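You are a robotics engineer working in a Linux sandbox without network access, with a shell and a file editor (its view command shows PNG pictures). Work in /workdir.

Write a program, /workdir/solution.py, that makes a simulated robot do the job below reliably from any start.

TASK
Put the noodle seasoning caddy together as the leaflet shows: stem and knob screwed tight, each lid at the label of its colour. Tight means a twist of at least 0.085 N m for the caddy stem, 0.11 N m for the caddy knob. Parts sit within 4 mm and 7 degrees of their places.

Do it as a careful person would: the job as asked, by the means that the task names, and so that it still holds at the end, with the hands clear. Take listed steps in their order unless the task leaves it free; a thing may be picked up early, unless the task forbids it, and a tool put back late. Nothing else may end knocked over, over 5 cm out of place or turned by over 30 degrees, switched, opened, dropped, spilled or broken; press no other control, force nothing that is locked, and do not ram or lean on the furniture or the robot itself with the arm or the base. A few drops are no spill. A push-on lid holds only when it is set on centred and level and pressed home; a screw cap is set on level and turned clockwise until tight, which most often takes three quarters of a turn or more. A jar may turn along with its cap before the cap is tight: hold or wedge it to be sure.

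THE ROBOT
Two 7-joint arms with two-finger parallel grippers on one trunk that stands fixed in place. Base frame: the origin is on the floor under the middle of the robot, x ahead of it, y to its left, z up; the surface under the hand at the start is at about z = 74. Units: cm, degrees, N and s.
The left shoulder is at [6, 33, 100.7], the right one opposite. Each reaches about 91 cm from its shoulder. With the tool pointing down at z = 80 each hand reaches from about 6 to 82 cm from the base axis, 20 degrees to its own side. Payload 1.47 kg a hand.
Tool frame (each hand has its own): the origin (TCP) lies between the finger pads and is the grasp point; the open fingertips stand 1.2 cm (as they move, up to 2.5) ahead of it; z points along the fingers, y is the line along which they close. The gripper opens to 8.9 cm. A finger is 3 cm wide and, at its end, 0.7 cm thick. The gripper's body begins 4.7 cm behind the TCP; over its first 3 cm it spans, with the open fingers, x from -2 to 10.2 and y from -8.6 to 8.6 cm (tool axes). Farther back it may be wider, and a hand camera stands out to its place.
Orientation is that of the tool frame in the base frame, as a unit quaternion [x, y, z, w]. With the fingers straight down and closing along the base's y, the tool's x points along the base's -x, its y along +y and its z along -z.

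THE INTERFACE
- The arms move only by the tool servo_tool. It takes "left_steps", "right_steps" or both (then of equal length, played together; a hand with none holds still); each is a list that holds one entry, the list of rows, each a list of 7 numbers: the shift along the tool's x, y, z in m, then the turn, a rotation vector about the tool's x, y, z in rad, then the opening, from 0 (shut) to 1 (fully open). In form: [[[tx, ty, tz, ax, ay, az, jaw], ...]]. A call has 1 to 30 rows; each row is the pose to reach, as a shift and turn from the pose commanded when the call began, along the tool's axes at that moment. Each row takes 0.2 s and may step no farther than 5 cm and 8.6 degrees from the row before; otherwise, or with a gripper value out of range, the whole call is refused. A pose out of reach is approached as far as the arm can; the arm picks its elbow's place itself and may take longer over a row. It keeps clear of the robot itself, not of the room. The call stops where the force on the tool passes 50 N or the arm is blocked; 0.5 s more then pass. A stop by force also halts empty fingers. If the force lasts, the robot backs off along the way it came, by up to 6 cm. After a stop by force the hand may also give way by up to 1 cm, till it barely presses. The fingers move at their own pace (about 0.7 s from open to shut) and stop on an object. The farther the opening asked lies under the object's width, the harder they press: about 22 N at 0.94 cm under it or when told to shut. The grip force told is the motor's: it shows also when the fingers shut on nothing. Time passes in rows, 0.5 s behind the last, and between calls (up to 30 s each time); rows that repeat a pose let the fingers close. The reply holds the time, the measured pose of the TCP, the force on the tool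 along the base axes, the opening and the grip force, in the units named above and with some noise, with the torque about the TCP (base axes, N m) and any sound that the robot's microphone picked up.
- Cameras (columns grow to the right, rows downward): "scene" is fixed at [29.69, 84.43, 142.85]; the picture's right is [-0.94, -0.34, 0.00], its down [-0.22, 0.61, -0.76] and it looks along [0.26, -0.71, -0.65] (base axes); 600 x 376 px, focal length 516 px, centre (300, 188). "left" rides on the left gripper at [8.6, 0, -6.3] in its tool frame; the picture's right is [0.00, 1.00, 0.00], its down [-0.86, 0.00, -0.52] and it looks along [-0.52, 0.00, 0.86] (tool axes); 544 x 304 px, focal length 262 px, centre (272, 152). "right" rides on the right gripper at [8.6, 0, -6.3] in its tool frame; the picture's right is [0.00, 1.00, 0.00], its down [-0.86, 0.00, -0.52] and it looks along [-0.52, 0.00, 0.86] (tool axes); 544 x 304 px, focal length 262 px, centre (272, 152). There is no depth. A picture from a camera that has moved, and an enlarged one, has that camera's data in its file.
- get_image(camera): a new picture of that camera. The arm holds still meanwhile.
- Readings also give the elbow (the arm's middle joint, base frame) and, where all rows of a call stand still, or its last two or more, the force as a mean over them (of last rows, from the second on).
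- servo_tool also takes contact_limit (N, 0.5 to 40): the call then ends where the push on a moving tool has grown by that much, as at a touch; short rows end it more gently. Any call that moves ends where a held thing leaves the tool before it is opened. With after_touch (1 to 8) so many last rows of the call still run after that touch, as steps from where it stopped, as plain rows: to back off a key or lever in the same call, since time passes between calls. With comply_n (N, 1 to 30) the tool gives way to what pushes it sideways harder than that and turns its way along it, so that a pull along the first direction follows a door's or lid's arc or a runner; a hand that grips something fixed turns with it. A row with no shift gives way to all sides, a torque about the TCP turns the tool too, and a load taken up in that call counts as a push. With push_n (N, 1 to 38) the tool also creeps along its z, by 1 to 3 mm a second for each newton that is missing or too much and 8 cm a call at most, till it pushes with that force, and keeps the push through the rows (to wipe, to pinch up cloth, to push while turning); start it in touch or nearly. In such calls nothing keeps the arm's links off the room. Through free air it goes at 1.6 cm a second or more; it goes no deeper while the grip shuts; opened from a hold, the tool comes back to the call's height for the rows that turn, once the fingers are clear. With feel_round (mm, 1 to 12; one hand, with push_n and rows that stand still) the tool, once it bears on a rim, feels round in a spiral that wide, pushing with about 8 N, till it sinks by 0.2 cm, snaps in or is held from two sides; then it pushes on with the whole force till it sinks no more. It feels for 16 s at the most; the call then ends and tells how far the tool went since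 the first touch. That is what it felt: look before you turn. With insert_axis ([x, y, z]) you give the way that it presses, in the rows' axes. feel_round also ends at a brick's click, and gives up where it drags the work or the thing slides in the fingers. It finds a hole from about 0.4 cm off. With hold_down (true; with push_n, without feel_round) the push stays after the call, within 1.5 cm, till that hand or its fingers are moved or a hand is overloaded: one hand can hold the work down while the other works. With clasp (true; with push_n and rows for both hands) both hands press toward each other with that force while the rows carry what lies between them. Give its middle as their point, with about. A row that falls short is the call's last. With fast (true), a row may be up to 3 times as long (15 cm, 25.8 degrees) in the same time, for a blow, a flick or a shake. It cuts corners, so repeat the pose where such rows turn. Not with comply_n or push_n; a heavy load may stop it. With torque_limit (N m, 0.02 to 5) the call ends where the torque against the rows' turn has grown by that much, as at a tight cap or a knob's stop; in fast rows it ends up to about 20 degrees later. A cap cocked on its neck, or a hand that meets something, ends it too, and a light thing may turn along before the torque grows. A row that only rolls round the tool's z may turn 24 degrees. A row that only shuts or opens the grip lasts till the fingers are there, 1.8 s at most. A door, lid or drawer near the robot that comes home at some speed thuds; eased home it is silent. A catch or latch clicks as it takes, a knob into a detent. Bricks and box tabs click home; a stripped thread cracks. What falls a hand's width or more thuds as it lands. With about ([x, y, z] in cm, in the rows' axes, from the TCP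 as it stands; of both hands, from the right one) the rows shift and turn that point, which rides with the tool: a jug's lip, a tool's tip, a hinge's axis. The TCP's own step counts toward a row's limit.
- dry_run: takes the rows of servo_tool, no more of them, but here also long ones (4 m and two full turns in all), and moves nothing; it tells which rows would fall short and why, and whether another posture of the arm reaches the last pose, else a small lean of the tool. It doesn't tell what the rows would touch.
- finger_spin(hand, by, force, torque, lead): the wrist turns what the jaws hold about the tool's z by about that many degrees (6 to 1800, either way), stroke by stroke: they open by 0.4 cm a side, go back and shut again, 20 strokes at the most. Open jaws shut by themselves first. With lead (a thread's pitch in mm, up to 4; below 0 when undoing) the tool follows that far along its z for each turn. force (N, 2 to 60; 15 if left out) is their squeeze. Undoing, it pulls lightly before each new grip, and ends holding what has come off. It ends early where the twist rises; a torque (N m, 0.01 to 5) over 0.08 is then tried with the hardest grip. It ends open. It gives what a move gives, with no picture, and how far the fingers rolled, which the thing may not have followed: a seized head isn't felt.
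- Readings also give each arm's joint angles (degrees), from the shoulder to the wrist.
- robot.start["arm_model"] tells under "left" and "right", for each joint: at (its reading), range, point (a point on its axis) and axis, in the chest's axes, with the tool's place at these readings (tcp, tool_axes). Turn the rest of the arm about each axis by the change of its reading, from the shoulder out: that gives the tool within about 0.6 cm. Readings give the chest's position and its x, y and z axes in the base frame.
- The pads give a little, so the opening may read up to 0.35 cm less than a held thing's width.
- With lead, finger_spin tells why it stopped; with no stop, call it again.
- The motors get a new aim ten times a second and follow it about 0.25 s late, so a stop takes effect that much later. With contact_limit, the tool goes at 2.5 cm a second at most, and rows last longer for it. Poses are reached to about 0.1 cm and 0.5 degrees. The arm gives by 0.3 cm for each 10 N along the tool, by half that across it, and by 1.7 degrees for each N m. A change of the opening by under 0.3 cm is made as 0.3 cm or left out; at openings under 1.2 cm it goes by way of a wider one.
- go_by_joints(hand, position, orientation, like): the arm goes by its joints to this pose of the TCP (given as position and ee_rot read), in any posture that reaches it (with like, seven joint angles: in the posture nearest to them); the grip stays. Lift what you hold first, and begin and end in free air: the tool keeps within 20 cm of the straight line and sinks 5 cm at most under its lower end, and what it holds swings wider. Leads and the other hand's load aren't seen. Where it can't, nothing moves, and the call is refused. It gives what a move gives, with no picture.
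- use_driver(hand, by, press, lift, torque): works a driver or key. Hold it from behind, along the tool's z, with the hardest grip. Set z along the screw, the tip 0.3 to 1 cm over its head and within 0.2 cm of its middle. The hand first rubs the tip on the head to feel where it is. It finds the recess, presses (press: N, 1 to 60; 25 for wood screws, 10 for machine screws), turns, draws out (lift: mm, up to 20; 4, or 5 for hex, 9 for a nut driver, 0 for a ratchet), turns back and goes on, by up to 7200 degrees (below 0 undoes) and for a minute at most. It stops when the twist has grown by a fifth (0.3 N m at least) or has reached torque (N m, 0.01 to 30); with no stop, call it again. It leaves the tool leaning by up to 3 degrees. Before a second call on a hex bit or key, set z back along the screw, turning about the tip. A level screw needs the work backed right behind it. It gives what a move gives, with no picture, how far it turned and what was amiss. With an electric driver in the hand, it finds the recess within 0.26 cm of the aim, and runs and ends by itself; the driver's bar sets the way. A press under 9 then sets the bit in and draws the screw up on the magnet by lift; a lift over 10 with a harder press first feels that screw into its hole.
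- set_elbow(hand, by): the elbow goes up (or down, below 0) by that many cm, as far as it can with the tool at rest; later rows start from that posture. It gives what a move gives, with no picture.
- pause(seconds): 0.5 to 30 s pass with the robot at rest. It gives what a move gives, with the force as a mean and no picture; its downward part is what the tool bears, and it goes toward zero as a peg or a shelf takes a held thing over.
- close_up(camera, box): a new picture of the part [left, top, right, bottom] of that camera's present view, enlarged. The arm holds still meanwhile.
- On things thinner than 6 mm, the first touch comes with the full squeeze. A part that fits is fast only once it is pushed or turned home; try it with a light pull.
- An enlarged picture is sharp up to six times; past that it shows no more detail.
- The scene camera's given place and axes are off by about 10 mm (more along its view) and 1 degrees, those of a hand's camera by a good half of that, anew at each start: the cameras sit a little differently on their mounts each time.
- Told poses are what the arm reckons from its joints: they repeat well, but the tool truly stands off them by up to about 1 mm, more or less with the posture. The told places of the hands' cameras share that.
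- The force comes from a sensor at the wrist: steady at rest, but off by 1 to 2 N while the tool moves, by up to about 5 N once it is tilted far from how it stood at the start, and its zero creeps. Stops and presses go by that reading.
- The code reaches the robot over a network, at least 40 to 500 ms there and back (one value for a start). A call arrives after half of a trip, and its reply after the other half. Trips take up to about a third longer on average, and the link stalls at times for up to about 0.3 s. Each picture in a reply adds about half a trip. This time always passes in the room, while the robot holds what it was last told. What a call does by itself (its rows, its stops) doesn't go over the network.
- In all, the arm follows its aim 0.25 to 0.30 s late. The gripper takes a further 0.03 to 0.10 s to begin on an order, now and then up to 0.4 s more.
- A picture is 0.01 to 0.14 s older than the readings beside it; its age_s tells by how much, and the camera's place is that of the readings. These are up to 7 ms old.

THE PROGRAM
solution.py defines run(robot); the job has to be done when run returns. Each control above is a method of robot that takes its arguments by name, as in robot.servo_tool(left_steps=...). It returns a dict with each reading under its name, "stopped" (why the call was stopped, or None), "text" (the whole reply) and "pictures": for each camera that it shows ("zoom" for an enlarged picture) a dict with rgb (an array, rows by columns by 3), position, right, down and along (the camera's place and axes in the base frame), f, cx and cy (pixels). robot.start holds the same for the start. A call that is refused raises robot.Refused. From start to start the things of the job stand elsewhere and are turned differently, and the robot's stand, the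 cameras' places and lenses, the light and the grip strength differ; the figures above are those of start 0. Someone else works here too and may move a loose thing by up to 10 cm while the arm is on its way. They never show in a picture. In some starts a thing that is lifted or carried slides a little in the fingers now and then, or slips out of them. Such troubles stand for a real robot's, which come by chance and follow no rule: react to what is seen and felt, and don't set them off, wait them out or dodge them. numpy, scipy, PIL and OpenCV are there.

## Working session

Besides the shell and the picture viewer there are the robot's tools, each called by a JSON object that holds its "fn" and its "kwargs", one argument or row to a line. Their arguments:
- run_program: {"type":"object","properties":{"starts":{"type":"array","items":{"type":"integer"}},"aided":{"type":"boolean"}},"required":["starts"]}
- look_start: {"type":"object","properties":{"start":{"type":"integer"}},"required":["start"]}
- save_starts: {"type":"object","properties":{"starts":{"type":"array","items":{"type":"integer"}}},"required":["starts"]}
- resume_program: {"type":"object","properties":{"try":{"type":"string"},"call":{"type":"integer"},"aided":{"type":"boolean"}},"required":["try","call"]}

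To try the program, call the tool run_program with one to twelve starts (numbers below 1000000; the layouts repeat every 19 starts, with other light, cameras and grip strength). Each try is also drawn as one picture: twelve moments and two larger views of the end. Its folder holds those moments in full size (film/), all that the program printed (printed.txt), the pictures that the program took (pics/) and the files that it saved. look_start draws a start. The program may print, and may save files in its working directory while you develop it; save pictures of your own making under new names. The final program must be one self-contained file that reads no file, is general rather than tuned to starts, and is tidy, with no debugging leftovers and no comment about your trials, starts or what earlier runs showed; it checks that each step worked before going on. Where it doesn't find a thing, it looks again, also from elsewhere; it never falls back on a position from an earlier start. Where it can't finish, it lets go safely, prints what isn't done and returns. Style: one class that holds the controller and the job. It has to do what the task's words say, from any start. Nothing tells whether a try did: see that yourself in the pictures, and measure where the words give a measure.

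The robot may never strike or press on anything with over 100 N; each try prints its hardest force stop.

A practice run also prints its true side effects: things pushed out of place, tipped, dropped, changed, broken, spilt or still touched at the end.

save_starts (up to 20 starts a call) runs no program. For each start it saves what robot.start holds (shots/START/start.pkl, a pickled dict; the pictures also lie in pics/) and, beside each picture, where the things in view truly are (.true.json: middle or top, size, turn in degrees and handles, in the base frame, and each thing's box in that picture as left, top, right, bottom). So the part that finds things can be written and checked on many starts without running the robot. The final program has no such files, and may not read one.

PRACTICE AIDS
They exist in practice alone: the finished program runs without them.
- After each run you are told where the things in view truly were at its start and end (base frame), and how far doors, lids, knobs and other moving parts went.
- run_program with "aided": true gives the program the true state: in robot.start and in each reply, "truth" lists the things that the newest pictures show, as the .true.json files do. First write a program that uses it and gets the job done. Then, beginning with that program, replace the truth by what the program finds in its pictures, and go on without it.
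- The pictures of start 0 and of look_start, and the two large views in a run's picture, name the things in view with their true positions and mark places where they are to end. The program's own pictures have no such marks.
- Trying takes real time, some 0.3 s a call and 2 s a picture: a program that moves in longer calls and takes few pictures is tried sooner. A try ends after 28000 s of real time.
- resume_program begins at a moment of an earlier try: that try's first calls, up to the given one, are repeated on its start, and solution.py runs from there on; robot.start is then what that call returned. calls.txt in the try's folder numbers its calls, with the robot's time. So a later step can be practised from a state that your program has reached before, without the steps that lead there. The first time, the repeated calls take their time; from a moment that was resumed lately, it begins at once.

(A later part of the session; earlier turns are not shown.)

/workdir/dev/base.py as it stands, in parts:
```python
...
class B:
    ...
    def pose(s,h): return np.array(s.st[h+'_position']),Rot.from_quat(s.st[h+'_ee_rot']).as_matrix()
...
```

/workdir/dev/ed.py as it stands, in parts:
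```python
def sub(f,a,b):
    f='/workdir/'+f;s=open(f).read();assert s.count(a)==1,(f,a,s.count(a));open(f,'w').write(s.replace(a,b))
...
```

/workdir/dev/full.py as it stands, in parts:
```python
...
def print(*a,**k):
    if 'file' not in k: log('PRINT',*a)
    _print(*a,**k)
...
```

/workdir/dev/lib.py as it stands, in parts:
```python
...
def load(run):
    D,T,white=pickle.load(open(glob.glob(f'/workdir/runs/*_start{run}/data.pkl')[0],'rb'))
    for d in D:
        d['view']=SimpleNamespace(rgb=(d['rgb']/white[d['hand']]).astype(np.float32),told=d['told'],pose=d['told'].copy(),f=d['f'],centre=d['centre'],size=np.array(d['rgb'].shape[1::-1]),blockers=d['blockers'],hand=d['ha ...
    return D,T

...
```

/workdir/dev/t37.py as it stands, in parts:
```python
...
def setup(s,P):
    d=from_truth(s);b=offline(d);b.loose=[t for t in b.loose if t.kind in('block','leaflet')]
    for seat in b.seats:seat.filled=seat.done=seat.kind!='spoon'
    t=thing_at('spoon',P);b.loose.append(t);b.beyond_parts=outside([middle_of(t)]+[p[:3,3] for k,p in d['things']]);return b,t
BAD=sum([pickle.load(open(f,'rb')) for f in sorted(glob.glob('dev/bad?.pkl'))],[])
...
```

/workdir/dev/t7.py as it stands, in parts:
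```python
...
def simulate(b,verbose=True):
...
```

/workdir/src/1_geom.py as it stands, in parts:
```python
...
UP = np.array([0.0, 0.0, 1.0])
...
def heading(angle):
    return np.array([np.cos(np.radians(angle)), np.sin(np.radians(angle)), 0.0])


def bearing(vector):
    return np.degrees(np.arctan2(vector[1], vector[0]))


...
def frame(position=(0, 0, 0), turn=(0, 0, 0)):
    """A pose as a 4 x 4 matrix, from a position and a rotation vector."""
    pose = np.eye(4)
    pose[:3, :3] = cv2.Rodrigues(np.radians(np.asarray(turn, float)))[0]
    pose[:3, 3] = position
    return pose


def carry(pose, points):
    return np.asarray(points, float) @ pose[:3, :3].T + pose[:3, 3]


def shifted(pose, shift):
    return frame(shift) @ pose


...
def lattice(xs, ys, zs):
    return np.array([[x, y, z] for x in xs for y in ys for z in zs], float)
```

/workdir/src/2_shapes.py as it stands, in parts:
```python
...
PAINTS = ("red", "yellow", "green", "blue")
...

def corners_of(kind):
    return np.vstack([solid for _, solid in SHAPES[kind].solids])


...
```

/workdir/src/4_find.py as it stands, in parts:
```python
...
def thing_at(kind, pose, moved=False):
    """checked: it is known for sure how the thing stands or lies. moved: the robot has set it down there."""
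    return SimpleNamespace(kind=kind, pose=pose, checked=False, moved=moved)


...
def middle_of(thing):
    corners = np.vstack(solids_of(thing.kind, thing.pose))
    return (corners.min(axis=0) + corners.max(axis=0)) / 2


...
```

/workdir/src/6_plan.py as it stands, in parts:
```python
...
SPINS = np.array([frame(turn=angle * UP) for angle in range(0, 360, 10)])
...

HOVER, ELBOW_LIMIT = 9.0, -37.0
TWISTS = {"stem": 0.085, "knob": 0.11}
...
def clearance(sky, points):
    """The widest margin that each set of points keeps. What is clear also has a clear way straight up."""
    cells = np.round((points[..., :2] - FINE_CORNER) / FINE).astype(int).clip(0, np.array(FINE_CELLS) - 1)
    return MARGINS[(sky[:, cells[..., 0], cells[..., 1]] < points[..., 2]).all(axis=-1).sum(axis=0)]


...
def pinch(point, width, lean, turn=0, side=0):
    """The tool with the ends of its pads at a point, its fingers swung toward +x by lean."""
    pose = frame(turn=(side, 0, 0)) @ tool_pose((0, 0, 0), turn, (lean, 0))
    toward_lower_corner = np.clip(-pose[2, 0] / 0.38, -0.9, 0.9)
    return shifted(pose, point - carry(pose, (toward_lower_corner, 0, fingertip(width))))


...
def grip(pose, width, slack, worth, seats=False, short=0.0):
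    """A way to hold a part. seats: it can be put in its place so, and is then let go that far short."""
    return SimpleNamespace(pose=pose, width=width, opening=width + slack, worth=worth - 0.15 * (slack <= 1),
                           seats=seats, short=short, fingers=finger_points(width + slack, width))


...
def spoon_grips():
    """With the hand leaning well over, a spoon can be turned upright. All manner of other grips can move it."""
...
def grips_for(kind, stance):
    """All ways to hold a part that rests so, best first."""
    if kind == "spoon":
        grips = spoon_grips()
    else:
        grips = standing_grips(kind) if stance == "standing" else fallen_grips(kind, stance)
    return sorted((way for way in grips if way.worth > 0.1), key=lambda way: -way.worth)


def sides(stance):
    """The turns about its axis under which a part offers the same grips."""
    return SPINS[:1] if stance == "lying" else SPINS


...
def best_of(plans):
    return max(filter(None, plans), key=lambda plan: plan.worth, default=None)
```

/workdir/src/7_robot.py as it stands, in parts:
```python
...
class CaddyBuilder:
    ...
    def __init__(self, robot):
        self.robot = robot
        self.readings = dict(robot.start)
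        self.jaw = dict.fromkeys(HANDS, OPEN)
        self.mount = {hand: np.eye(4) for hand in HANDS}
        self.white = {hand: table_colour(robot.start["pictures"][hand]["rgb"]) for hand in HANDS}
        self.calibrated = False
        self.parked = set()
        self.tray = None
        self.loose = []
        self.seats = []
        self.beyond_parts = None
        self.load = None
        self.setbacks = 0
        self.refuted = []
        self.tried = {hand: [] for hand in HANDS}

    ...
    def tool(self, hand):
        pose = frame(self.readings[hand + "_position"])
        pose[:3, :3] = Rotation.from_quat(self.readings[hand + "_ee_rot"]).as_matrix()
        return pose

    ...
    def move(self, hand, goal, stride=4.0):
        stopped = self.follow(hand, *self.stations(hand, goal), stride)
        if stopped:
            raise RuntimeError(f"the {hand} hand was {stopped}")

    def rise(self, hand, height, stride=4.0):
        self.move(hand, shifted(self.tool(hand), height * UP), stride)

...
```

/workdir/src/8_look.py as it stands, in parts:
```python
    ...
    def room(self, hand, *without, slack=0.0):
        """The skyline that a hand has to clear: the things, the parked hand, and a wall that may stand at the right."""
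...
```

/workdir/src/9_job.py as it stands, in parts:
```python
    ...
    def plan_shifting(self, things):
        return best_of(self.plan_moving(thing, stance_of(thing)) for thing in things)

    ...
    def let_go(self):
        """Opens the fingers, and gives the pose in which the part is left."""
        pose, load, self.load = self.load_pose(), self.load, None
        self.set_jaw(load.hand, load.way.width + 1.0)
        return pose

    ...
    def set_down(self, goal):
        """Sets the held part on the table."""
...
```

```bash
cd /workdir && cat src/9_job.py
```

```text
    # ---- planning

    def plan(self, thing, goals, goal_worth=1.0, seat=None):
        """The best hand and grip for taking a thing to one of the goal poses, or None."""
        best, stance = None, stance_of(thing)
        for hand in HANDS:
            sky = self.room(hand, thing, *under(seat))
            for way in grips_for(thing.kind, stance):
                enough, worth = best.worth if best else 0, way.worth
                if worth <= enough or seat and not way.seats:
                    continue
                tools = above_table(thing.pose @ sides(stance) @ way.pose, way.fingers)
                taking = self.rate(hand, tools, way.fingers, sky)
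                if worth * taking.max() <= enough:
                    continue
                taking *= 0.3 + 0.7 * sight(sky, shifted(tools, HOVER * UP), thing)
                ends = shifted(goals, way.short * bool(seat) * UP) @ way.pose
                putting = goal_worth * self.rate(hand, ends if seat else above_table(ends, way.fingers), way.fingers, sky)
                worth *= taking.max() * putting.max()
                if worth > enough:
                    best = SimpleNamespace(worth=worth, hand=hand, way=way, thing=thing, seat=seat,
                                           side=SPINS[taking.argmax()], goal=goals[putting.argmax()])
        return best

    def free_places(self, thing, stance):
        """Poses on the table for a thing, each with its worth by the room round it and the way to it."""
        cells = np.argwhere(self.beyond_parts[::10, ::10] == 0) * 10
        poses = np.array([resting_pose(thing.kind, stance, *CORNER + CELL * cell, yaw)
                          for cell in cells for yaw in (range(0, 360, 30) if stance == "lying" else [0])])
        footprint = carry_all(poses, corners_of(thing.kind)[::4])[..., :2]
        bare = (self.room("left")[0] < TABLE + 0.2).astype(np.uint8)
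        room = FINE * cv2.distanceTransform(bare, cv2.DIST_L2, 3)[tuple(((footprint - FINE_CORNER) / FINE).astype(int).T)]
        beyond = self.beyond_parts[tuple(((footprint - CORNER) / CELL).astype(int).clip(0, np.array(CELLS) - 1).T)]
        distances = np.linalg.norm(poses[:, :3, 3] - thing.pose[:3, 3], axis=1)
        worth = ramp(room.min(axis=0), 0.7, 4) * (beyond.max(axis=0) < 2) * (1 - 0.006 * distances)
        return poses[worth > 0], worth[worth > 0]

    def plan_moving(self, thing, stance):
        """A plan for setting a thing down in that stance, at a place from which it can well be taken on."""
        poses, worth = self.free_places(thing, stance)
        if len(poses) and stance in STANCES[thing.kind]:
            way, sky = grips_for(thing.kind, stance)[0], self.room("left", thing)
            worth *= 0.05 + np.max([merits("left", poses @ side @ way.pose, way.fingers, sky)
                                    for side in sides(stance)[::6]], axis=0)
        spins = sides(stance)[::3]
        best = np.argsort(-worth)[:240 // len(spins)]
        goals = (poses[best, None] @ spins).reshape(-1, 4, 4)
        return self.plan(thing, goals, np.repeat(worth[best], len(spins))) if len(best) else None

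    def plan_advance(self, thing, seat):
        """A plan for seating a part, or for turning it toward upright if it has fallen."""
        if stance_of(thing) == STANCES[thing.kind][0]:
            return self.plan(thing, seat.pose @ SPINS, seat=seat)
        return self.plan_moving(thing, QUARTER_TURN[stance_of(thing)])

    def plan_shifting(self, things):
        return best_of(self.plan_moving(thing, stance_of(thing)) for thing in things)

    def next_plan(self, seats):
        """What to move next so that one of these seats gets its part."""
        kinds = {seat.kind for seat in seats}
        for thing in self.loose:
            if not thing.checked and thing.kind in STANCES:
                self.inspect(thing)
        parts = [thing for thing in self.loose if thing.kind in kinds]
        if not parts:
            raise RuntimeError(f"no {seats[0].kind} is to be seen")
        clearing = self.plan_shifting([thing for thing in self.loose if is_propped(thing) and not thing.moved])
        if clearing:
            return clearing
        direct = best_of(self.plan_advance(part, seat) for part in parts for seat in seats if part.kind == seat.kind)
        if direct and direct.worth > 0.3 or direct and direct.thing.moved and direct.worth > 0.1:
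            return direct
        shifting = self.plan_shifting([part for part in parts if not part.moved] or parts)
        if direct and not (shifting and shifting.worth > 2 * direct.worth and "spoon" in kinds):
            return direct
        neighbours = [thing for thing in self.loose if thing.kind in STANCES and thing.kind not in kinds
                      and min(gap(middle_of(thing), middle_of(part)) for part in parts) < 11]
        plan = shifting or self.plan_shifting(neighbours)
        if not plan:
            raise RuntimeError(f"no grip reaches the {seats[0].kind}")
        return plan

    # ---- handling

    def take(self, plan):
        """Picks a part up. Gives up, to plan anew, if a last close look shows that there is no room for the grip."""
        hand, way, thing = plan.hand, plan.way, plan.thing
        thing.pose = thing.pose @ plan.side
        self.travel(hand, within_reach(hand, shifted(thing.pose @ way.pose, HOVER * UP)), way.opening)
        view = self.look(hand)
        for other in self.things():
            if gap(middle_of(other), middle_of(thing)) < 22 and seems_gone(view, other, self.things()):
                other.checked = False
                raise RuntimeError(f"the {other.kind} has been moved")
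        sky, size = self.room(hand, thing), np.ptp(corners_of(thing.kind), axis=0).max()
        thing.checked = False
        self.tried[hand].append(thing.pose @ way.pose)
        seen = self.refit(thing, self.look(hand, middle_of(thing), 1.5 + size / 2), 0.4)
        if not seen and sight(sky, self.tool(hand)[None], thing)[0] > 0.5:
            raise RuntimeError(f"the {thing.kind} isn't where it was")
        goal = above_table(thing.pose @ way.pose, way.fingers)
        if not hand_clearance(hand, goal[None], way.fingers, sky, slack=1.0)[0]:
            thing.checked = True
            return False
        self.settle(hand, shifted(goal, 0.6 * HOVER * UP), (0, 0, 2))
        if self.feel_down(hand, self.tool(hand)[2, 3] - goal[2, 3], 0.45) and self.tool(hand)[2, 3] > goal[2, 3] + 0.25:
            raise RuntimeError(f"the fingers met something on their way to the {thing.kind}")
        held = abs(self.set_jaw(hand, 0) - way.width) < (0.45 if plan.seat else 0.9)
        pose = np.linalg.inv(self.tool(hand)) @ thing.pose
        if thing.kind == "spoon":  # the pads turn it into line with them
            pose = frame(turn=-wrap(4 * bearing(pose[:3, 2])) / 4 * UP) @ pose
        if held and way.width < 1:
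            self.rise(hand, HOVER, 1.0)
            held = fit([self.look(hand, middle_of(thing), 6)], thing.kind, thing.pose, sliding(thing, 0.3)).support < 0.6
        if not held:
            self.set_jaw(hand, way.opening)
            raise RuntimeError(f"the fingers missed the {thing.kind}")
        self.loose = [other for other in self.loose if other is not thing]
        self.load = SimpleNamespace(hand=hand, kind=thing.kind, way=way, origin=thing.pose, pose=pose)
        return True

    def let_go(self):
        """Opens the fingers, and gives the pose in which the part is left."""
        pose, load, self.load = self.load_pose(), self.load, None
        self.set_jaw(load.hand, load.way.width + 1.0)
        return pose

    def tool_for(self, pose, lift=0.0):
        """The tool's pose that has the held part at this pose, or that much above it."""
        return shifted(pose, lift * UP) @ np.linalg.inv(self.load.pose)

    def set_down(self, goal):
        """Sets the held part on the table."""
        hand, kind = self.load.hand, self.load.kind
        self.travel(hand, within_reach(hand, self.tool_for(goal, 4)))
        if self.load.way.width > 1:
            self.see_load()
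        self.move(hand, self.tool_for(goal, 3), 1.0)
        self.feel_down(hand, 3.8, 0.3, 3.0)
        x, y = self.let_go()[:2, 3]
        self.loose.append(thing_at(kind, shifted(goal, (x - goal[0, 3], y - goal[1, 3], 0)), moved=True))
        self.rise(hand, HOVER, 1.5)

    def best_spin(self, seat, spin):
        """Which way round the held part goes in most easily. The way chosen before is kept if it will do."""
        load = self.load
        tools = self.tool_for(seat.pose @ SPINS, load.way.short)
        worth = self.rate(load.hand, tools, load.way.fingers, self.room(load.hand, *under(seat)))
        if seat.kind in TWISTS:
            worth *= ramp(abs(posture(load.hand, tools).roll - 110), 150, 0)
        if not worth.any():
            raise RuntimeError(f"the {seat.kind} can't be put in its place with this grip")
        return worth.argmax() if spin is None or worth[spin] < 0.5 * worth.max() else spin

    def aim(self, seat, lift):
        """Holds the part that high over its seat, by sight."""
        hand, spin = self.load.hand, None
        for _ in range(4):
            spin = self.best_spin(seat, spin)
            self.travel(hand, within_reach(hand, self.tool_for(seat.pose @ SPINS[spin], lift + 2.5)))
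            if not self.see_load():
                raise RuntimeError(f"the {seat.kind} doesn't show in the fingers")
            if seat.kind != "spoon":
                self.see_tray(hand)
            if gap(self.load_pose()[:, 3], seat.pose[:, 3]) < 1.5 and angle_between(self.load_pose()[:3, 2], UP) < 3:
                break
        if seat.kind == "spoon":
            self.move(hand, self.tool_for(seat.pose @ SPINS[spin], lift + 0.3), 1.0)
            self.see_load()
        if seat.kind in ("knob", "spoon"):
            if self.refit(seat.base, self.look(hand, seat.pose[:3, 3], 4.5), 0.12 if seat.kind == "knob" else 0.3):
                seat.pose[:2, 3] = seat.base.pose[:2, 3]
            elif seat.kind == "spoon":
                raise RuntimeError(f"the {seat.base.kind} lid isn't where it was")
        lower_end = carry(self.load.pose, corners_of(seat.kind)[:, 2].min() * UP)
        self.settle(hand, self.tool_for(seat.pose @ SPINS[spin], lift), lower_end)

    def fit_in(self, seat):
        """Lowers the held part into its seat, feeling for the way in if it lands on the edge."""
        hand, (entry, leeway) = self.load.hand, ENTRIES.get(seat.kind, ENTRIES["lid"])

        def height():
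            return self.load_pose()[2, 3] - seat.pose[2, 3] - self.load.way.short

        for attempt in range(3):
            self.aim(seat, entry + 0.6)
            if seat.kind == "spoon":
                self.feel_down(hand, height(), 0.25, 2.5)
            else:
                self.feel_down(hand, height() + 0.5)
                if height() > leeway or attempt:
                    self.wiggle_in(hand)
                self.press(hand, 5 if seat.kind in TWISTS else 9)
            if height() < leeway:
                return
            self.rise(hand, entry + 1 - height(), 1.0)
        raise RuntimeError(f"the {seat.kind} won't go into its place")

    def start_thread(self, seat):
        """Gives the held part its first turn about its own axis, so that it stands when it is let go."""
        hand, width = self.load.hand, self.load.way.width
        seat.pose[:2, 3], self.load = self.load_pose()[:2, 3], None
        tool = np.linalg.inv(seat.pose) @ self.tool(hand)
        self.servo(hand, [seat.pose @ frame(turn=-angle * UP) @ tool for angle in range(8, 241, 8)], push_n=5)
        self.set_jaw(hand, width + 0.8)

    def screw_tight(self, hand, seat):
        """Spins a part down its thread and tries it with a measured twist. One that binds too early is cocked."""
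        (width, (height,)), needed = STANDING_GRIPS[seat.kind], TWISTS[seat.kind]
        yaw = yaw_and_lean(self.tool(hand))[0]
        self.settle(hand, pinch(seat.pose[:3, 3] + (height + 0.5) * UP, width, 0, yaw))
        for _ in range(6):
            if abs(self.set_jaw(hand, 0) - width) > 0.5:
                seat.filled = False
                raise RuntimeError(f"the {seat.kind} isn't in its place")
            reply = self.call("finger_spin", hand=hand, by=1080, force=15, torque=1.2 * needed, lead=1)
            self.jaw[hand] = self.readings[hand + "_opening"]
            seat.turned += abs(reply["fingers rolled"])
            if reply["stopped"] and seat.turned > 720 and self.twist(hand, 1.5 * needed) > 1.25 * needed:
                return
        raise RuntimeError(f"the {seat.kind} doesn't come tight")

    def twist(self, hand, torque):
        """Turns the part clockwise up to that torque, bearing down so that the tray stays. Gives the torque reached."""
        here, opening = self.tool(hand), self.jaw[hand]
        if posture(hand, here).roll < -100:
            self.move(hand, here @ frame(turn=-90 * UP))
        self.set_jaw(hand, 0)
        self.rise(hand, -0.25)
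        rest, reached = self.readings[hand + "_moment"][2], 0.0
        for _ in range(45):
            self.servo(hand, [self.tool(hand) @ frame(turn=0.8 * UP)] * 2)
            reached = max(reached, self.readings[hand + "_moment"][2] - rest)
            if reached > torque:
                break
        self.set_jaw(hand, opening)
        return reached

    def push_home(self, hand, seat):
        """Presses on a part's top with the shut fingers, and feels by its height whether it is home."""
        self.rise(hand, 4.5, 1.5)
        self.set_jaw(hand, 0)
        points = carry(self.tool(hand), finger_points(0))
        tip = points[points[:, 2] < points[:, 2].min() + 0.15].mean(axis=0) * (1, 1, 0) + points[:, 2].min() * UP
        home = shifted(self.tool(hand), seat.pose[:3, 3] + corners_of(seat.kind)[:, 2].max() * UP - tip)
        self.settle(hand, shifted(home, 1.6 * UP))
        self.feel_down(hand, 2.4)
        if self.tool(hand)[2, 3] > home[2, 3] + 0.2:
            self.wiggle_in(hand)
        if not -0.5 < self.tool(hand)[2, 3] - home[2, 3] < 0.25:
            raise RuntimeError(f"the {seat.kind} isn't home")

    def make_fast(self, hand, seat):
        (self.screw_tight if seat.kind in TWISTS else self.push_home)(hand, seat)
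        seat.done = True
        self.rise(hand, HOVER, 1.5)

    def return_to(self, seat, hand="left"):
        """Goes back to a part that is in its seat, to make it fast."""
        width, (height, *_) = STANDING_GRIPS[seat.kind] if seat.kind in TWISTS else (2.5, [SPOON_HEAD])
        tools = seat.pose @ SPINS @ pinch((height + 0.5) * UP, width, 0)
        goal = tools[self.rate(hand, tools, finger_points(width + 2), self.room(hand, seat, *under(seat))).argmax()]
        self.travel(hand, within_reach(hand, shifted(goal, 4.5 * UP)), width + 2)
        if seat.kind in TWISTS and self.feel_down(hand, 4.5, 0.45):
            raise RuntimeError(f"the fingers met something on their way to the {seat.kind}")
        self.make_fast(hand, seat)

    def carry_out(self, plan):
        hand, seat = plan.hand, plan.seat
        if not self.take(plan):
            return
        if seat:
            self.fit_in(seat)
            seat.filled = True
            if seat.kind in TWISTS:
                self.start_thread(seat)
            else:
                self.let_go()
            if seat.kind in ("stem", "knob", "spoon"):
                self.make_fast(hand, seat)
            else:
                seat.done = True
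                self.rise(hand, HOVER, 1.5)
        else:
            self.set_down(plan.goal)

    # ---- the whole job

    def free_hands(self):
        """Puts back what is held, and opens any fingers that may still be on something."""
        if self.load and not self.attempt(self.set_down, self.load.origin) and self.load:
            self.feel_down(self.load.hand, self.tool(self.load.hand)[2, 3] - TABLE, 0.45, 3.0)
            self.let_go()
        for hand in HANDS:
            if self.jaw[hand] == 0:
                self.set_jaw(hand, self.readings[hand + "_opening"] + 1.0)

    def open_seats(self):
        """The unfinished seats of the leaflet's first step that has any; of like ones, the farthest."""
        for kinds in (["stem"], ["knob"], ["pot"], PAINTS, ["spoon"]):
            seats = [seat for seat in self.seats if seat.kind in kinds and not seat.done]
            seats.sort(key=lambda seat: (not seat.filled, -gap(seat.pose[:, 3], SHOULDER["left"])))
            if seats:
                return seats[:1] if len(kinds) == 1 else seats
        return []

    def work(self):
        """Looks where everything is, goes on with the job from there, and looks it over at the end."""
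        self.free_hands()
        self.survey()
        for _ in range(50):
            seats = self.open_seats()
            if not seats:
                return
            if seats[0].filled:
                self.return_to(seats[0])
            else:
                self.carry_out(self.next_plan(seats))
            if not self.open_seats():
                self.survey()

    def attempt(self, step, *arguments):
        """Runs a step, and tells whether it went through."""
        try:
            step(*arguments)
        except (RuntimeError, self.robot.Refused) as trouble:
            print("Setback:", trouble)
            self.setbacks += 1
            return False
        return True

    def build(self):
        while self.setbacks < 16 and not self.attempt(self.work):
            pass
        self.attempt(self.free_hands)
        for hand in HANDS:
            self.attempt(self.park, hand)
        missing = [seat.kind for seat in self.seats if not seat.done] if self.seats else PARTS
        names = [f"{kind} lid" if kind in PAINTS else kind for kind in missing]
        print("Not done: " + ", ".join(names) if names else "The caddy is put together.")


def run(robot):
    CaddyBuilder(robot).build()
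```

View /workdir/start0/pics/000_scene.png

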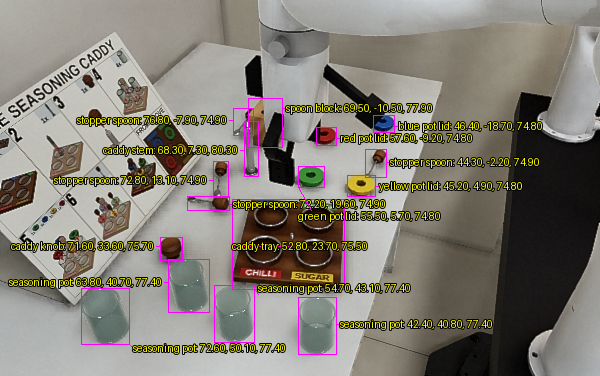

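```bash
cd /workdir && cat dev/shim.py dev/full.py dev/an.py && cat t37.py t36.py && ls; ls dev
```

```text
# ---- dev shim
import pickle,time,traceback
np.set_printoptions(precision=2,suppress=True,linewidth=200)
LOGF=open('log.txt','w');TRUTH={};VIEWS=[];B=[None]
def log(*a):
    print(f"[{B[0].readings['clock']:.0f}]",*a,file=LOGF,flush=True)
def kindof(n):
    for k in PAINTS+('tray','stem','knob','block','leaflet','spoon','pot'):
        if k in n:return k
def true_mid(kind,pose):
    return carry(pose,{'spoon':(0,0,-2.45),'leaflet':(9.65,0,13.3),'tray':(0,0,1.5),'block':(0,0,3.9),'stem':(0,0,6.25),'knob':(0,0,1.7),'pot':(0,0,3.4)}.get(kind,(0,0,.8)))
def true_err(kind,pose):
    c=true_mid(kind,pose);L=[np.array(t['centre']) for t in B[0].readings.get('truth',[]) if kindof(t['name'])==kind]
    return min((c-x for x in L),key=np.linalg.norm) if L else None
def wrap_method(name,after):
    f=getattr(CaddyBuilder,name)
    def g(self,*a,**k):
        r=f(self,*a,**k);after(self,r,*a,**k);return r
    setattr(CaddyBuilder,name,g)
MINY=[0]
def _call(self,r,control,**k):
    MINY[0]=min(MINY[0],self.readings['right_elbow'][1] if self.readings['clock']>12 else 0)
    odd=[l for l in r['text'].split('\n') if 'leant' in l or ('out of reach' in l and control!='set_elbow') or 'sound' in l or 'heard' in l]
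    if (r.get('stopped') and 'as much as was asked' not in r['stopped'] and 'sank' not in r['stopped']) or odd: log('  call',control,r.get('stopped'),odd)
    for t in r.get('truth',[]):TRUTH[t['name'],tuple(t['centre'])]=t
wrap_method('call',_call)
def _look(self,v,hand,*a):
    VIEWS.append(dict(hand=hand,rgb=np.round(v.rgb*self.white[hand]).astype(np.uint8),told=v.told,pose=v.pose,f=v.f,centre=v.centre,blockers=v.blockers,tool=self.tool(hand),clock=self.readings['clock'],zoom=bool(a),truth=self.readings.get('truth'),
       things=[(t.kind,t.pose.copy()) for t in self.things()],load=self.load and (self.load.kind,self.load.pose.copy())));v.n=len(VIEWS)-1
wrap_method('look',_look)
_fit=fit;LAST=[None];ALL=[]
def fit(*a,**k):
    LAST[0]=_fit(*a,**k);ALL.append(LAST[0]);del ALL[:-60];return LAST[0]
wrap_method('refit',lambda self,r,thing,views,shift:log('  refit',thing.kind,[views.n],r,f'{LAST[0].support:.2f}',thing.pose[:3,3],'err',true_err(thing.kind,thing.pose)))
wrap_method('recognise',lambda self,r,views:log('recognise',[v.n for v in views][::7],'missing',r,' '.join(f"{t.kind}({t.pose[0,3]:.0f},{t.pose[1,3]:.0f})" for t in self.things() if not hasattr(t,'filled'))))
wrap_method('find_tray',lambda self,r,views:log('  tray',[v.n for v in views][::7],r,f'{max([f.support for f in ALL[-4:] if self.tray and f.pose is self.tray.pose]+[0]):.2f}',self.tray and (self.tray.pose[:2,3],round(bearing(self.tray.pose[:3,0]),1),true_err('tray',self.tray.pose))))
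wrap_method('feels_open',lambda self,r,p:log('PRINT feels_open',r))
wrap_method('route',lambda self,r,*a:len(r)>(4 if a[0]=='left' else 6) and log('detour',r[-1]))
wrap_method('calibrate',lambda self,r,h:log('mount',h,self.mount[h][:3,3],Rotation.from_matrix(self.mount[h][:3,:3]).as_rotvec(degrees=True)))
def dump(b):
    pickle.dump(dict(views=VIEWS,truth=list(TRUTH.values()),white=b.white,mount=b.mount,things=[(t.kind,t.pose) for t in b.things()],seats=[(s.kind,s.place,s.filled) for s in b.seats]),open('data.pkl','wb'))
    log('min right elbow y',MINY[0],'pictures',len(VIEWS))
def pre_method(name,before):
    f=getattr(CaddyBuilder,name)
    def g(self,*a,**k):
        before(self,*a,**k);return f(self,*a,**k)
    setattr(CaddyBuilder,name,g)
def _plan(self,p):
    g=p.thing.pose@p.side@p.way.pose;y,l=yaw_and_lean(g)
    log('PLAN',p.thing.kind,stance_of(p.thing)[:4],p.thing.pose[:2,3],p.hand,'SEAT' if p.seat else 'SHIFT',p.goal[:2,3],f'worth {p.worth:.2f} w {p.way.width} open {p.way.opening:.1f} z {g[2,3]:.1f} yaw {y:.0f} lean',l.round(),'call',NC[0])
NC=[0]
def _count(self,*a,**k):NC[0]+=1
pre_method('call',_count)
pre_method('carry_out',_plan)
SUP=[0]
def _sl(self):self._old=self.load.pose.copy();ALL.clear()
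pre_method('see_load',_sl)
def _sl2(self,r):
    SUP[0]=([f.support for f in ALL if np.allclose(f.pose,self.load_pose())]+[0])[0]
    d=self.load.pose[:3,3]-self._old[:3,3];log('  load',len(VIEWS)-1,f'{SUP[0]:.2f} d',d,'tilt',round(angle_between(self.load.pose[:3,2],self._old[:3,2]),1),'w',self.readings[self.load.hand+'_opening'],'err',true_err(self.load.kind,self.load_pose()))
wrap_method('see_load',_sl2)
wrap_method('feel_down',lambda self,r,h,*a,**k:self.load and log('  down',r,self.load_pose()[:3,3],self.readings[h+'_ft_force']))
wrap_method('press',lambda self,r,h,*a,**k:log('  press',a,k,self.load_pose()[:3,3] if self.load else self.tool(h)[:3,3],self.readings[h+'_ft_force']))
wrap_method('wiggle_in',lambda self,r,h:log('  wiggle',self.readings['stopped'],self.load_pose()[:3,3] if self.load else self.tool(h)[:3,3],self.readings[h+'_ft_force']))
wrap_method('inspect',lambda self,r,t:log('  inspect',t.kind,len(VIEWS)-1,stance_of(t),t.pose[:3,3],'axis',t.pose[:3,2],f'{IDS[0].support:.2f}','err',true_err(t.kind,t.pose)))
_id=identify;IDS=[None]
def identify(*a):
    IDS[0]=_id(*a);return IDS[0]
def _ph(self,r,h,seat):
    log('  home',round(carry(self.tool(h),finger_points(0))[:,2].min()-85.3,2),self.readings[h+'_ft_force'])
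wrap_method('push_home',_ph)
_c=CaddyBuilder.call
def _cc(self,c,**k):
    l=self.load
    try:return _c(self,c,**k)
    except RuntimeError:
        log('DROP',l.kind,f"after {self.readings['clock']-GT[0]:.1f}s",'from',l.origin[:3,3],'at',(self.tool(l.hand)@l.pose)[:3,3],'open',self.readings[l.hand+'_opening'],self.readings['stopped'],[x for x in self.readings['text'].split('\n') if 'thud' in x]);raise
CaddyBuilder.call=_cc
wrap_method('twist',lambda self,r,h,n:log('  twist',round(r,3),self.tool(h)[:3,3]))
wrap_method('call',lambda self,r,c,**k:c=='finger_spin' and log('  spin',r.get('fingers rolled'),self.tool(k['hand'])[:3,3]))
wrap_method('review_seats',lambda self,r,v:self.seats and log('  seats',''.join('-fD'[int(s.filled)+int(s.done)] for s in self.seats)))
pre_method('return_to',lambda self,s:log('PRINT return_to',s.kind))
_t=CaddyBuilder.take;GT=[0]
def _tt(self,p):
    r=_t(self,p);GT[0]=self.readings['clock'];return r
CaddyBuilder.take=_tt
def _el(self,r,c,**k):
    if self.readings['right_elbow'][1]<-39.5 and self.readings['clock']>12 and c not in('get_image','close_up'):
        t=self.tool('right');y,l=yaw_and_lean(t);a=posture('right',t)
        log('  ELBOW',c,np.array(self.readings['right_elbow']),'model',a.elbow,'tool',t[:3,3],round(y),l.round(),f'bend {a.bend:.0f}',np.array(self.readings['right_joint angles']))
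wrap_method('call',_el)
def _sj(self,r,h,o):
    if o==0 and not self.load and r>0.1:log('  shut',r,self.tool(h)[:3,3],self.readings[h+'_ft_force'])
    if o==0 and not self.load and LP[0] is not None and LP[0].way.width==2.8:
        log('  endgrip',r,len(VIEWS));self.look(h,middle_of(LP[0].thing),4.5)
LP=[None]
pre_method('carry_out',lambda self,p:LP.__setitem__(0,p))
wrap_method('set_jaw',_sj)
_print=print
def print(*a,**k):
    if 'file' not in k: log('PRINT',*a)
    _print(*a,**k)
def run(robot):
    b=B[0]=CaddyBuilder(robot)
    try: b.build()
    except Exception: log(traceback.format_exc());_print('CRASH')
    dump(b)
import sys,re,glob
import numpy as np
for f in sorted(sum([glob.glob(f'/workdir/runs/{a}*/log.txt') for a in sys.argv[1:]],[])):
    print('==',f.split('/')[-2]);tw=[];hm=[];wg=0;mn=[]
    for l in open(f):
        l=l.rstrip();m=re.search(r'err \[([^\]]*)\]',l);e=np.array(m.group(1).split(),float) if m else np.zeros(3)
        if ' twist ' in l and 'call' not in l:tw.append(l.split()[2]);continue
        if '  home' in l:hm.append(l.split()[2]);continue
        if 'wiggle' in l:wg+=1;continue
        if ' mount ' in l:continue
        if 'finger_spin the twist' in l:continue
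        s=re.search(r'(?:load \d+|True|\]) (\d\.\d\d) ',l);s=float(s.group(1)) if s and ('load' in l or 'refit' in l or 'inspect' in l) else 1
        w=re.search(r'worth (\S+)',l)
        if any(k in l for k in('PRINT','DROP','  call ','] False','SHIFTX','Error','File','check')) and not('PLAN' in l and 'SHIFT' not in l) or np.linalg.norm(e)>0.42 or s<0.55 or w and float(w.group(1))<0.3 or 'missing [\'' in l:print(' ',re.sub(' +',' ',l)[:170])
    print('  twists',*tw,'homes',*hm,'wiggles',wg)
an.py
bad0.pkl
bad1.pkl
base.py
cache_014_start0.pkl
cache_014_start2.pkl
cache_014_start4.pkl
cache_014_start7.pkl
cache_old1.pkl
cache_old12.pkl
cache_old16.pkl
cache_old17.pkl
cache_old3.pkl
cache_old5.pkl
cache_old6.pkl
e1.py
e2.py
e3.py
e4.py
e5.py
e6.py
e7.py
e8.py
e9.py
ed.py
fit0.py
fk.py
full.py
gv.py
held.pkl
insp.pkl
lib.py
loads.pkl
m0.npy
m1.npy
mounts.pkl
ov.py
pm.py
prof.py
room.py
sets
sets.py
shim.py
sv.py
sv2.py
t1.py
t10.py
t11.py
t12.py
t13.py
t14.py
t15.py
t16.py
t17.py
t18.py
t19.py
t2.py
t20.py
t21.py
t22.py
t23.py
t24.py
t25.py
t26.py
t27.py
t28.py
t29.py
t3.py
t30.py
t31.py
t32.py
t33.py
t34.py
t35.py
t36.py
t37.py
t4.py
t5.py
t6.py
t7.py
t8.py
t9.pycat: t37.py: No such file or directory
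cat: t36.py: No such file or directory
```

```bash
cd /workdir && cat dev/t37.py dev/t36.py dev/t11.py dev/lib.py dev/ed.py; awk 'length>120{print FILENAME": "FNR": "length}' src/*.py; python -m pyflakes --version; python -m flake8 --version; python -m pycodestyle --version
```

```text
import sys;sys.path.insert(0,'dev')
from t11 import *
def setup(s,P):
    d=from_truth(s);b=offline(d);b.loose=[t for t in b.loose if t.kind in('block','leaflet')]
    for seat in b.seats:seat.filled=seat.done=seat.kind!='spoon'
    t=thing_at('spoon',P);b.loose.append(t);b.beyond_parts=outside([middle_of(t)]+[p[:3,3] for k,p in d['things']]);return b,t
BAD=sum([pickle.load(open(f,'rb')) for f in sorted(glob.glob('dev/bad?.pkl'))],[])
if __name__=='__main__':
  rng=np.random.default_rng(1);G=[]
  for index,spread in enumerate(rng.uniform(-1,1,(5000,5))):
    along, height, lean, skew, side = spread * (1.15, 0.7, 45, 30, 42)
    slack, turn = (0.9, skew / 2.5) if index % 3 == 0 else (1.8, skew)
    G+=[(g,(along,lean,turn,side)) for g in (cross_grip(along - 0.9, max(height, 0), 2.5, slack, lean, turn + 180 * (index % 2), side),cross_grip(1.9*along + 4.2, 0, 0.3, slack, lean, turn + 180 * (index % 2), side),end_grip(along, slack, turn / 2 + 180 * (index % 2), side)) if g.worth>.05]
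  poses=np.array([g.pose for g,_ in G])
  for s,P in BAD:
    b,t=setup(s,P);print(s,P[:2,3],'bowl',carry(P,(0,0,-6))[:2],[(o.kind,o.pose[:2,3].round(),round(bearing(o.pose[:,0]))) for o in b.loose[:-1]])
    for h in HANDS:
        sky=b.room(h,t);T=P@poses;ok=np.flatnonzero(spare_reach(h,T)>.8);res=[]
        for i in ok:
            g=G[i][0];m=merits(h,T[i][None],g.fingers,sky)[0]
            if m>0:res.append((m*g.worth,g.width,np.array(G[i][1]),spare_reach(h,T[i])))
        res.sort(key=lambda r:-r[0]);print('  ',h,len(ok),len(res),[(round(r[0],2),r[1],r[2].round(1),round(r[3],1)) for r in res[:2]])
import sys;sys.path.insert(0,'dev')
from t11 import *
L={s:from_truth(s) for s in range(19)}
def blk(d):return [p for k,p in d['things'] if k=='block'][-1]
rel=[p[:2,3]-blk(d)[:2,3] for d in L.values() for k,p in d['things'] if k=='spoon']
if len(sys.argv)<2:
    for s,d in L.items():
        B=blk(d);lf=[p for k,p in d['things'] if k=='leaflet']
        print(s,'block',B[:2,3],'tray',d['things'][0][1][:2,3],'leaf',lf[0][:2,3].round() if lf else None,'gaps',[round(float(np.linalg.norm(np.maximum(abs(carry(np.linalg.inv(B),carry(p,(0,0,.7)))[:2])-(9,3),0))),1) for k,p in d['things'] if k=='spoon'])
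    sys.exit()
rng=np.random.default_rng(int(sys.argv[1]));t0=time.time();W=[];bad=[]
while time.time()-t0<float(sys.argv[2]):
    s=rng.integers(19);d=L[s];B=blk(d)
    xy=B[:2,3]+rel[rng.integers(len(rel))]+rng.normal(size=2)*1.5;P=resting_pose('spoon','lying',*xy,rng.uniform(0,360))
    b=offline(d);b.loose=[t for t in b.loose if t.kind in('block','leaflet')]
    for seat in b.seats:seat.filled=seat.done=seat.kind!='spoon'
    sky=b.room('left');sky=np.where(sky<190,sky,TABLE)
    if (sky[0][tuple(((carry(P,corners_of('spoon'))[:,:2]-FINE_CORNER)/FINE).astype(int).T)]>74.3).any():continue
    t=thing_at('spoon',P);b.loose.append(t);b.beyond_parts=outside([middle_of(t)]+[p[:3,3] for k,p in d['things']])
    try:p=b.next_plan(b.open_seats());w=p.worth
    except RuntimeError:w=0
    W.append(w)
    if w<.05:
        bad.append((s,P));print(s,'at',xy.round(1),'head in block',carry(np.linalg.inv(B),carry(P,(0,0,1)))[:2].round(1),'bowl',carry(np.linalg.inv(B),carry(P,(0,0,-6)))[:2].round(1),'block',B[:2,3],f'{w:.2f}',flush=True)
W=np.array(W);print(len(W),'zero',(W==0).mean(),'<.1',(W<.1).mean(),'<.3',(W<.3).mean());pickle.dump(bad,open(f'dev/bad{sys.argv[1]}.pkl','wb'))
import sys;sys.path.insert(0,'dev')
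from t7 import *
def from_truth(s,flip=False):
    T={}
    for f in glob.glob(f'shots/{s}/pics/*.true.json')+glob.glob(f'shots/{s}/*.true.json'):
        j=json.load(open(f));j=j if isinstance(j,list) else j.get('things',j)
        for t in j:T[t['name'],tuple(t['centre'])]=t
    out=[]
    for t in sorted(T.values(),key=lambda t:'tray' not in t['name']):
        k=kindof(t['name']);c=np.array(t['centre'])
        if k=='spoon':
            h=t['yaw']-90+180*(flip and t['tilt']==90)
            P=frame(c,(h+180)*UP)@frame(turn=(0,-t['tilt'],0))@frame((0,0,2.45))
            if t['tilt']<91:P[2,3]=75.24
        elif k=='leaflet':P=frame((*c[:2],74),(t['yaw']+90)*UP)@frame((-9.65,0,0))
        else:P=frame((*c[:2],74),t['yaw']*UP)
        out.append((k,P))
    if s==6:out.append(('block',frame((72.5,-20.5,74),90*UP)))
    places=[("stem", TRAY_TOP * UP), ("knob", (TRAY_TOP + STEM_SHOULDER) * UP)]+[('pot',r) for r in RINGS]+[(p,r+6.1*UP) for r,p in zip(RINGS,PAINTS)]+[('spoon',r+7.7*UP) for r in RINGS]
    have=Counter(k for k,p in out);seats=[]
    for k,p in places:
        if have[k]>0:have[k]-=1;seats.append((k,frame(p),False))
    return dict(things=out,seats=seats)
if __name__=='__main__':
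  for s in map(int,sys.argv[1:]):
    d=from_truth(s);t0=time.time();print(s,len(d['things']),*simulate(offline(d),False),round(time.time()-t0),flush=True)
import glob,pickle,sys,json
import numpy as np
np.set_printoptions(precision=2,suppress=True,linewidth=150)
for f in sorted(glob.glob('/workdir/src/[1-6]_*.py')): exec(compile(open(f).read(),f,'exec'))
def grid(ims,cols,out='/workdir/v/a.png'):
    h=max(i.shape[0] for i in ims);w=max(i.shape[1] for i in ims)
    ims=[np.pad(i,((0,h-i.shape[0]),(0,w-i.shape[1]),(0,0))) for i in ims]
    while len(ims)%cols:ims.append(ims[0]*0)
    cv2.imwrite(out,np.vstack([np.hstack(ims[i:i+cols]) for i in range(0,len(ims),cols)]))
def draw(view,items,scale=1,im=None):
    if im is None: im=(np.clip(view.rgb*.75,0,1)[...,::-1]*255).astype(np.uint8).copy()
    im=cv2.resize(im,None,fx=scale,fy=scale,interpolation=cv2.INTER_CUBIC)
    for kind,pose in items:
        for p,n,c in outline(view,kind,pose,cover(view,view.blockers)):
            for u in (project(view,carry(pose,p))+.5)*scale-.5: cv2.circle(im,tuple(np.round(u*8).astype(int)),5,(255,0,255),-1,cv2.LINE_AA,3)
    return im
def load(run):
    D,T,white=pickle.load(open(glob.glob(f'/workdir/runs/*_start{run}/data.pkl')[0],'rb'))
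    for d in D:
        d['view']=SimpleNamespace(rgb=(d['rgb']/white[d['hand']]).astype(np.float32),told=d['told'],pose=d['told'].copy(),f=d['f'],centre=d['centre'],size=np.array(d['rgb'].shape[1::-1]),blockers=d['blockers'],hand=d['hand'],maps={})
    return D,T

def kindof(n):
    for k in PAINTS+('tray','stem','knob','block','leaflet','spoon','pot'):
        if k in n:return k
def load2(run):
    d=pickle.load(open(sorted(glob.glob(f'/workdir/runs/{run}/data.pkl'))[-1],'rb'))
    d['V']=[SimpleNamespace(rgb=(v['rgb']/d['white'][v['hand']]).astype(np.float32),size=np.array(v['rgb'].shape[1::-1]),maps={},raw=v['rgb'],**{k:x for k,x in v.items() if k!='rgb'}) for v in d['views']]
    return d
def sub(f,a,b):
    f='/workdir/'+f;s=open(f).read();assert s.count(a)==1,(f,a,s.count(a));open(f,'w').write(s.replace(a,b))
def between(f,a,b,new):
    f='/workdir/'+f;s=open(f).read();assert s.count(a)==1,(f,a,s.count(a));i=s.index(a);j=s.index(b,i+1) if b else len(s);open(f,'w').write(s[:i]+new+s[j:])
src/4_find.py: 159: 124
src/4_find.py: 230: 127
src/4_find.py: 293: 124
src/5_hand.py: 14: 125
src/6_plan.py: 126: 129
src/6_plan.py: 132: 131
src/8_look.py: 71: 121
src/8_look.py: 100: 124
src/8_look.py: 169: 127
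src/9_job.py: 18: 122
src/9_job.py: 32: 122
src/9_job.py: 115: 121
python3.13: No module named pyflakes
python3.13: No module named flake8
python3.13: No module named pycodestyle
```

```bash
cd /workdir && cat dev/t7.py && cat > dev/t38.py <<'EOF'
import sys;sys.path.insert(0,'dev')
from t37 import *
print(len(BAD))
for s,P in BAD:
    b,t=setup(s,P);blk=[o for o in b.loose if o.kind=='block'][-1];home=blk.pose.copy();out=[]
    t0=time.time()
    for a in (135,180,225):
        blk.pose=shifted(home,4*heading(a))
        p=b.plan_shifting([t]);out.append(round(p.worth,2) if p else 0)
    print(s,P[:2,3],home[:2,3],round(bearing(home[:,0])),out,round(time.time()-t0),flush=True)
EOF
timeout 550 python dev/t38.py
```

```text
import sys,time;sys.path.insert(0,'dev')
from lib import *
exec(''.join(open(f).read() for f in sorted(glob.glob('src/[7-9]_*.py'))))
def offline(d,things=None):
    b=CaddyBuilder.__new__(CaddyBuilder);things=things or d['things']
    b.tray=thing_at(*things[0]);b.loose=[thing_at(*t) for t in things[1:]];b.load=None;b.parked=set();b.tried={h:[] for h in HANDS}
    b.seats=[]
    for k,p,f in d['seats']:
        below=[s for s in b.seats if gap(s.place[:,3],p[:,3])<1]
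        b.seats.append(SimpleNamespace(kind=k,place=p,filled=False,done=False,base=below[-1] if below else None))
    b.place_tray(b.tray.pose)
    b.beyond_parts=outside([middle_of(t) for t in b.things()]);b.inspect=lambda t:None
    for t in b.loose:
        if t.kind=='spoon' and t.pose[2,3]<75.54:t.pose[2,3]=75.24
    return b
def simulate(b,verbose=True):
    out=[]
    for _ in range(30):
        seats=b.open_seats()
        if not seats:break
        t=time.time()
        try:p=b.next_plan(seats)
        except RuntimeError as e:out.append('FAIL '+str(e)+str([t.pose[:2,3].round() for t in b.loose if t.kind==seats[0].kind]));break
        g=p.thing.pose@p.side@p.way.pose;y,l=yaw_and_lean(g)
        if verbose:print(p.thing.kind,p.thing.pose[:2,3],p.hand,'SEAT' if p.seat else 'SHIFT',p.goal[:2,3],f'worth {p.worth:.2f} w {p.way.width} open {p.way.opening:.1f} z {g[2,3]:.1f} yaw {y:.0f} lean',l.round(),round(time.time()-t,1))
        out.append(f"{p.thing.kind[:2]}{'' if p.seat else '>'}{'' if p.hand=='left' else 'R'}{dict([(.3,'s'),(2.8,'e')]).get(p.way.width,'')}:{p.worth*100:.0f}")
        if p.seat:p.seat.filled=p.seat.done=True;b.loose=[o for o in b.loose if o is not p.thing]
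        else:p.thing.moved=True;p.thing.pose=p.goal if stance_of(thing_at(p.thing.kind,p.goal)) in STANCES[p.thing.kind] else frame((*p.goal[:2,3],74))
    return out
if __name__=='__main__':
    for s in sys.argv[1:]:print(s,*simulate(offline(load2(f'*_start{s}'))))
7
12 [79.21 -7.89] [73.2 -7.9] -92 [np.float64(0.45), np.float64(0.48), np.float64(0.41)] 4
0 [74.97 -3.64] [ 69.5 -10.5] -90 [np.float64(0.22), np.float64(0.4), np.float64(0.67)] 3
1 [76.65 -8.44] [69.5 -5.5] -90 [np.float64(0.48), np.float64(0.58), np.float64(0.45)] 3
1 [76.94 -6.64] [69.5 -5.5] -90 [np.float64(0.41), np.float64(0.55), np.float64(0.45)] 4
6 [ 77.67 -14.82] [ 72.5 -20.5] 90 [np.float64(0.33), np.float64(0.48), np.float64(0.35)] 3
12 [ 84.09 -11.23] [73.2 -7.9] -92 [np.float64(0.41), np.float64(0.51), np.float64(0.41)] 3
17 [74.65 -0.34] [69.5 -5.5] -90 [np.float64(0.26), np.float64(0.41), np.float64(0.39)] 4
```

```bash
cd /workdir && cp -r src src_bak_$(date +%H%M) && cat > /tmp/e.py <<'EOF'
import sys,re;sys.path.insert(0,'/workdir/dev')
from ed import *
# names in messages
sub('src/2_shapes.py','def corners_of(kind):','''def name_of(kind):
    return f"{kind} lid" if kind in PAINTS else kind


def corners_of(kind):''')
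for f in('7_robot','8_look','9_job'):
    p=f'/workdir/src/{f}.py';s=open(p).read()
    s=s.replace('the {seat.base.kind} lid isn','the {seat.base.kind} isn')
    s=re.sub(r'\{((?:load|thing|other|seat|seat\.base|seats\[0\])\.kind)\}',r'{name_of(\1)}',s)
    open(p,'w').write(s)
sub('src/9_job.py','''        names = [f"{kind} lid" if kind in PAINTS else kind for kind in missing]
        print("Not done: " + ", ".join(names) if names else "The caddy is put together.")''','''        print("Not done: " + ", ".join(map(name_of, missing)) if missing else "The caddy is put together.")''')
# sliding the block
sub('src/6_plan.py','HOVER, ELBOW_LIMIT = 9.0, -37.0','HOVER, ELBOW_LIMIT, BLOCK_SHIFT = 9.0, -37.0, 3.8')
sub('src/6_plan.py','''        grips = spoon_grips()
''','''        grips = spoon_grips()
    elif kind == "block":
        grips = [grip(pinch(5.5 * UP, 6.0, lean, turn), 6.0, 2.2, 1 - 0.008 * abs(lean))
                 for lean in (0, 13, -13, 26, -26) for turn in (0, 180)]
''')
sub('src/6_plan.py','''def sides(stance):
    """The turns about its axis under which a part offers the same grips."""
    return SPINS[:1] if stance == "lying" else SPINS''','''def sides(kind, stance):
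    """The turns about its axis under which a thing offers the same grips."""
    return SPINS[:1] if stance == "lying" or kind == "block" else SPINS''')
p='/workdir/src/9_job.py';s=open(p).read();s=s.replace('sides(stance)','sides(thing.kind, stance)');open(p,'w').write(s)
sub('src/9_job.py','''    def next_plan(self, seats):''','''    def plan_sliding(self, part):
        """A plan for sliding the spoon block a little away from a part beside it, if it is still in its place."""
        for block in (thing for thing in self.loose if thing.kind == "block" and not self.block_slid):
            along, across, _ = carry(np.linalg.inv(block.pose), middle_of(part))
            goal = block.pose @ frame((0, -BLOCK_SHIFT * np.sign(across), 0))
            footprint = carry(goal, lattice(range(-9, 10), range(-3, 4), [0.5]))
            if abs(along) < 15 and abs(across) < 13 and clearance(self.room("right", block), footprint) > 0.25:
                return self.plan(block, goal[None])
        return None

    def next_plan(self, seats):''')
sub('src/9_job.py','''        plan = shifting or self.plan_shifting(neighbours)
''','''        plan = shifting or self.plan_shifting(neighbours)
        if not plan or plan.worth < 0.08:
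            plan = best_of(map(self.plan_sliding, parts)) or plan
''')
sub('src/9_job.py','''    def best_spin(self, seat, spin):''','''    def slide_to(self, goal):
        """Slides the held spoon block along the table."""
        hand, self.block_slid = self.load.hand, True
        self.move(hand, shifted(self.tool(hand), goal[:3, 3] - self.load.origin[:3, 3]), 0.5)
        self.loose.append(thing_at("block", self.let_go()))
        self.rise(hand, HOVER, 1.5)

    def best_spin(self, seat, spin):''')
sub('src/9_job.py','''        else:
            self.set_down(plan.goal)''','''        elif plan.thing.kind == "block":
            self.slide_to(plan.goal)
        else:
            self.set_down(plan.goal)''')
sub('src/7_robot.py','''        self.load = None
        self.setbacks = 0''','''        self.load = None
        self.block_slid = False
        self.setbacks = 0''')
sub('dev/t7.py',"b.load=None;","b.load=None;b.block_slid=False;")
EOF
python /tmp/e.py && cat > dev/t38.py <<'EOF'
import sys;sys.path.insert(0,'dev')
from t37 import *
for s,P in BAD:
    b,t=setup(s,P);b.seats[-1].done=b.seats[-2].done=b.seats[-3].done=True
    print(s,P[:2,3],*simulate(b,True),flush=True)
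EOF
timeout 550 python dev/t38.py; awk 'length>120{print FILENAME": "FNR": "$0}' src/*.py
```

```text
block [73.2 -7.9] right SHIFT [69.4  -7.77] worth 0.88 w 6.0 open 8.2 z 81.7 yaw 88 lean [ 0. 13.] 1.5
src/4_find.py: 159:     return shown.sum() > 0.6 * whole.sum() and colour_map(view, colour)[shown].mean() < (0.1 if colour == "glass" else 0.25)
src/4_find.py: 230:         propped = best_fit(fit(views, kind, shifted(start, -height_of(kind, start) * UP), tilting, hiders) for start in starts)
src/4_find.py: 293:     agreed = len({id(match[1]) for match in matches}) >= max(len(views) - 1, 5) and np.percentile(abs(result.fun), 90) < 1.2
src/5_hand.py: 14: PARKED_ARMS = {"left": ((0, 20), (17, 20), (42, 49), (42, 84), (0, 84)), "right": ((0, -22), (41, -27), (41, -64), (0, -64))}
src/6_plan.py: 126:     pose = above_table(pinch(np.array([along, 0, TABLE + height]), width, lean, turn, side), finger_points(width + slack, width))
src/6_plan.py: 132:     return grip(pose, width, slack, worth * (1 if width > 1 else 0.75), seats, 0.2 - carry(pose, finger_points(width))[:, 2].min())
src/8_look.py: 71:         for thing in find_all(views, wanted.elements(), self.things(), self.refuted, self.calibrated, self.setbacks > 0):
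src/8_look.py: 100:             poses = within_reach(hand, np.array([viewpoint(middle, outward + roll, lean, distance) for lean in leans]), 1.0)
src/8_look.py: 169:         tools = np.array([pot.pose @ spin @ pinch((POT_HEIGHT - 0.7) * UP, 0, lean) for lean in (0, 13, 26) for spin in SPINS])
src/9_job.py: 18:                 putting = goal_worth * self.rate(hand, ends if seat else above_table(ends, way.fingers), way.fingers, sky)
src/9_job.py: 32:         room = FINE * cv2.distanceTransform(bare, cv2.DIST_L2, 3)[tuple(((footprint - FINE_CORNER) / FINE).astype(int).T)]
src/9_job.py: 127:             held = fit([self.look(hand, middle_of(thing), 6)], thing.kind, thing.pose, sliding(thing, 0.3)).support < 0.6Traceback (most recent call last):
  File "/workdir/dev/t38.py", line 5, in <module>
    print(s,P[:2,3],*simulate(b,True),flush=True)
                     ~~~~~~~~^^^^^^^^
  File "/workdir/dev/t7.py", line 28, in simulate
    else:p.thing.moved=True;p.thing.pose=p.goal if stance_of(thing_at(p.thing.kind,p.goal)) in STANCES[p.thing.kind] else frame((*p.goal[:2,3],74))
                                                                                               ~~~~~~~^^^^^^^^^^^^^^
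KeyError: 'block'
```

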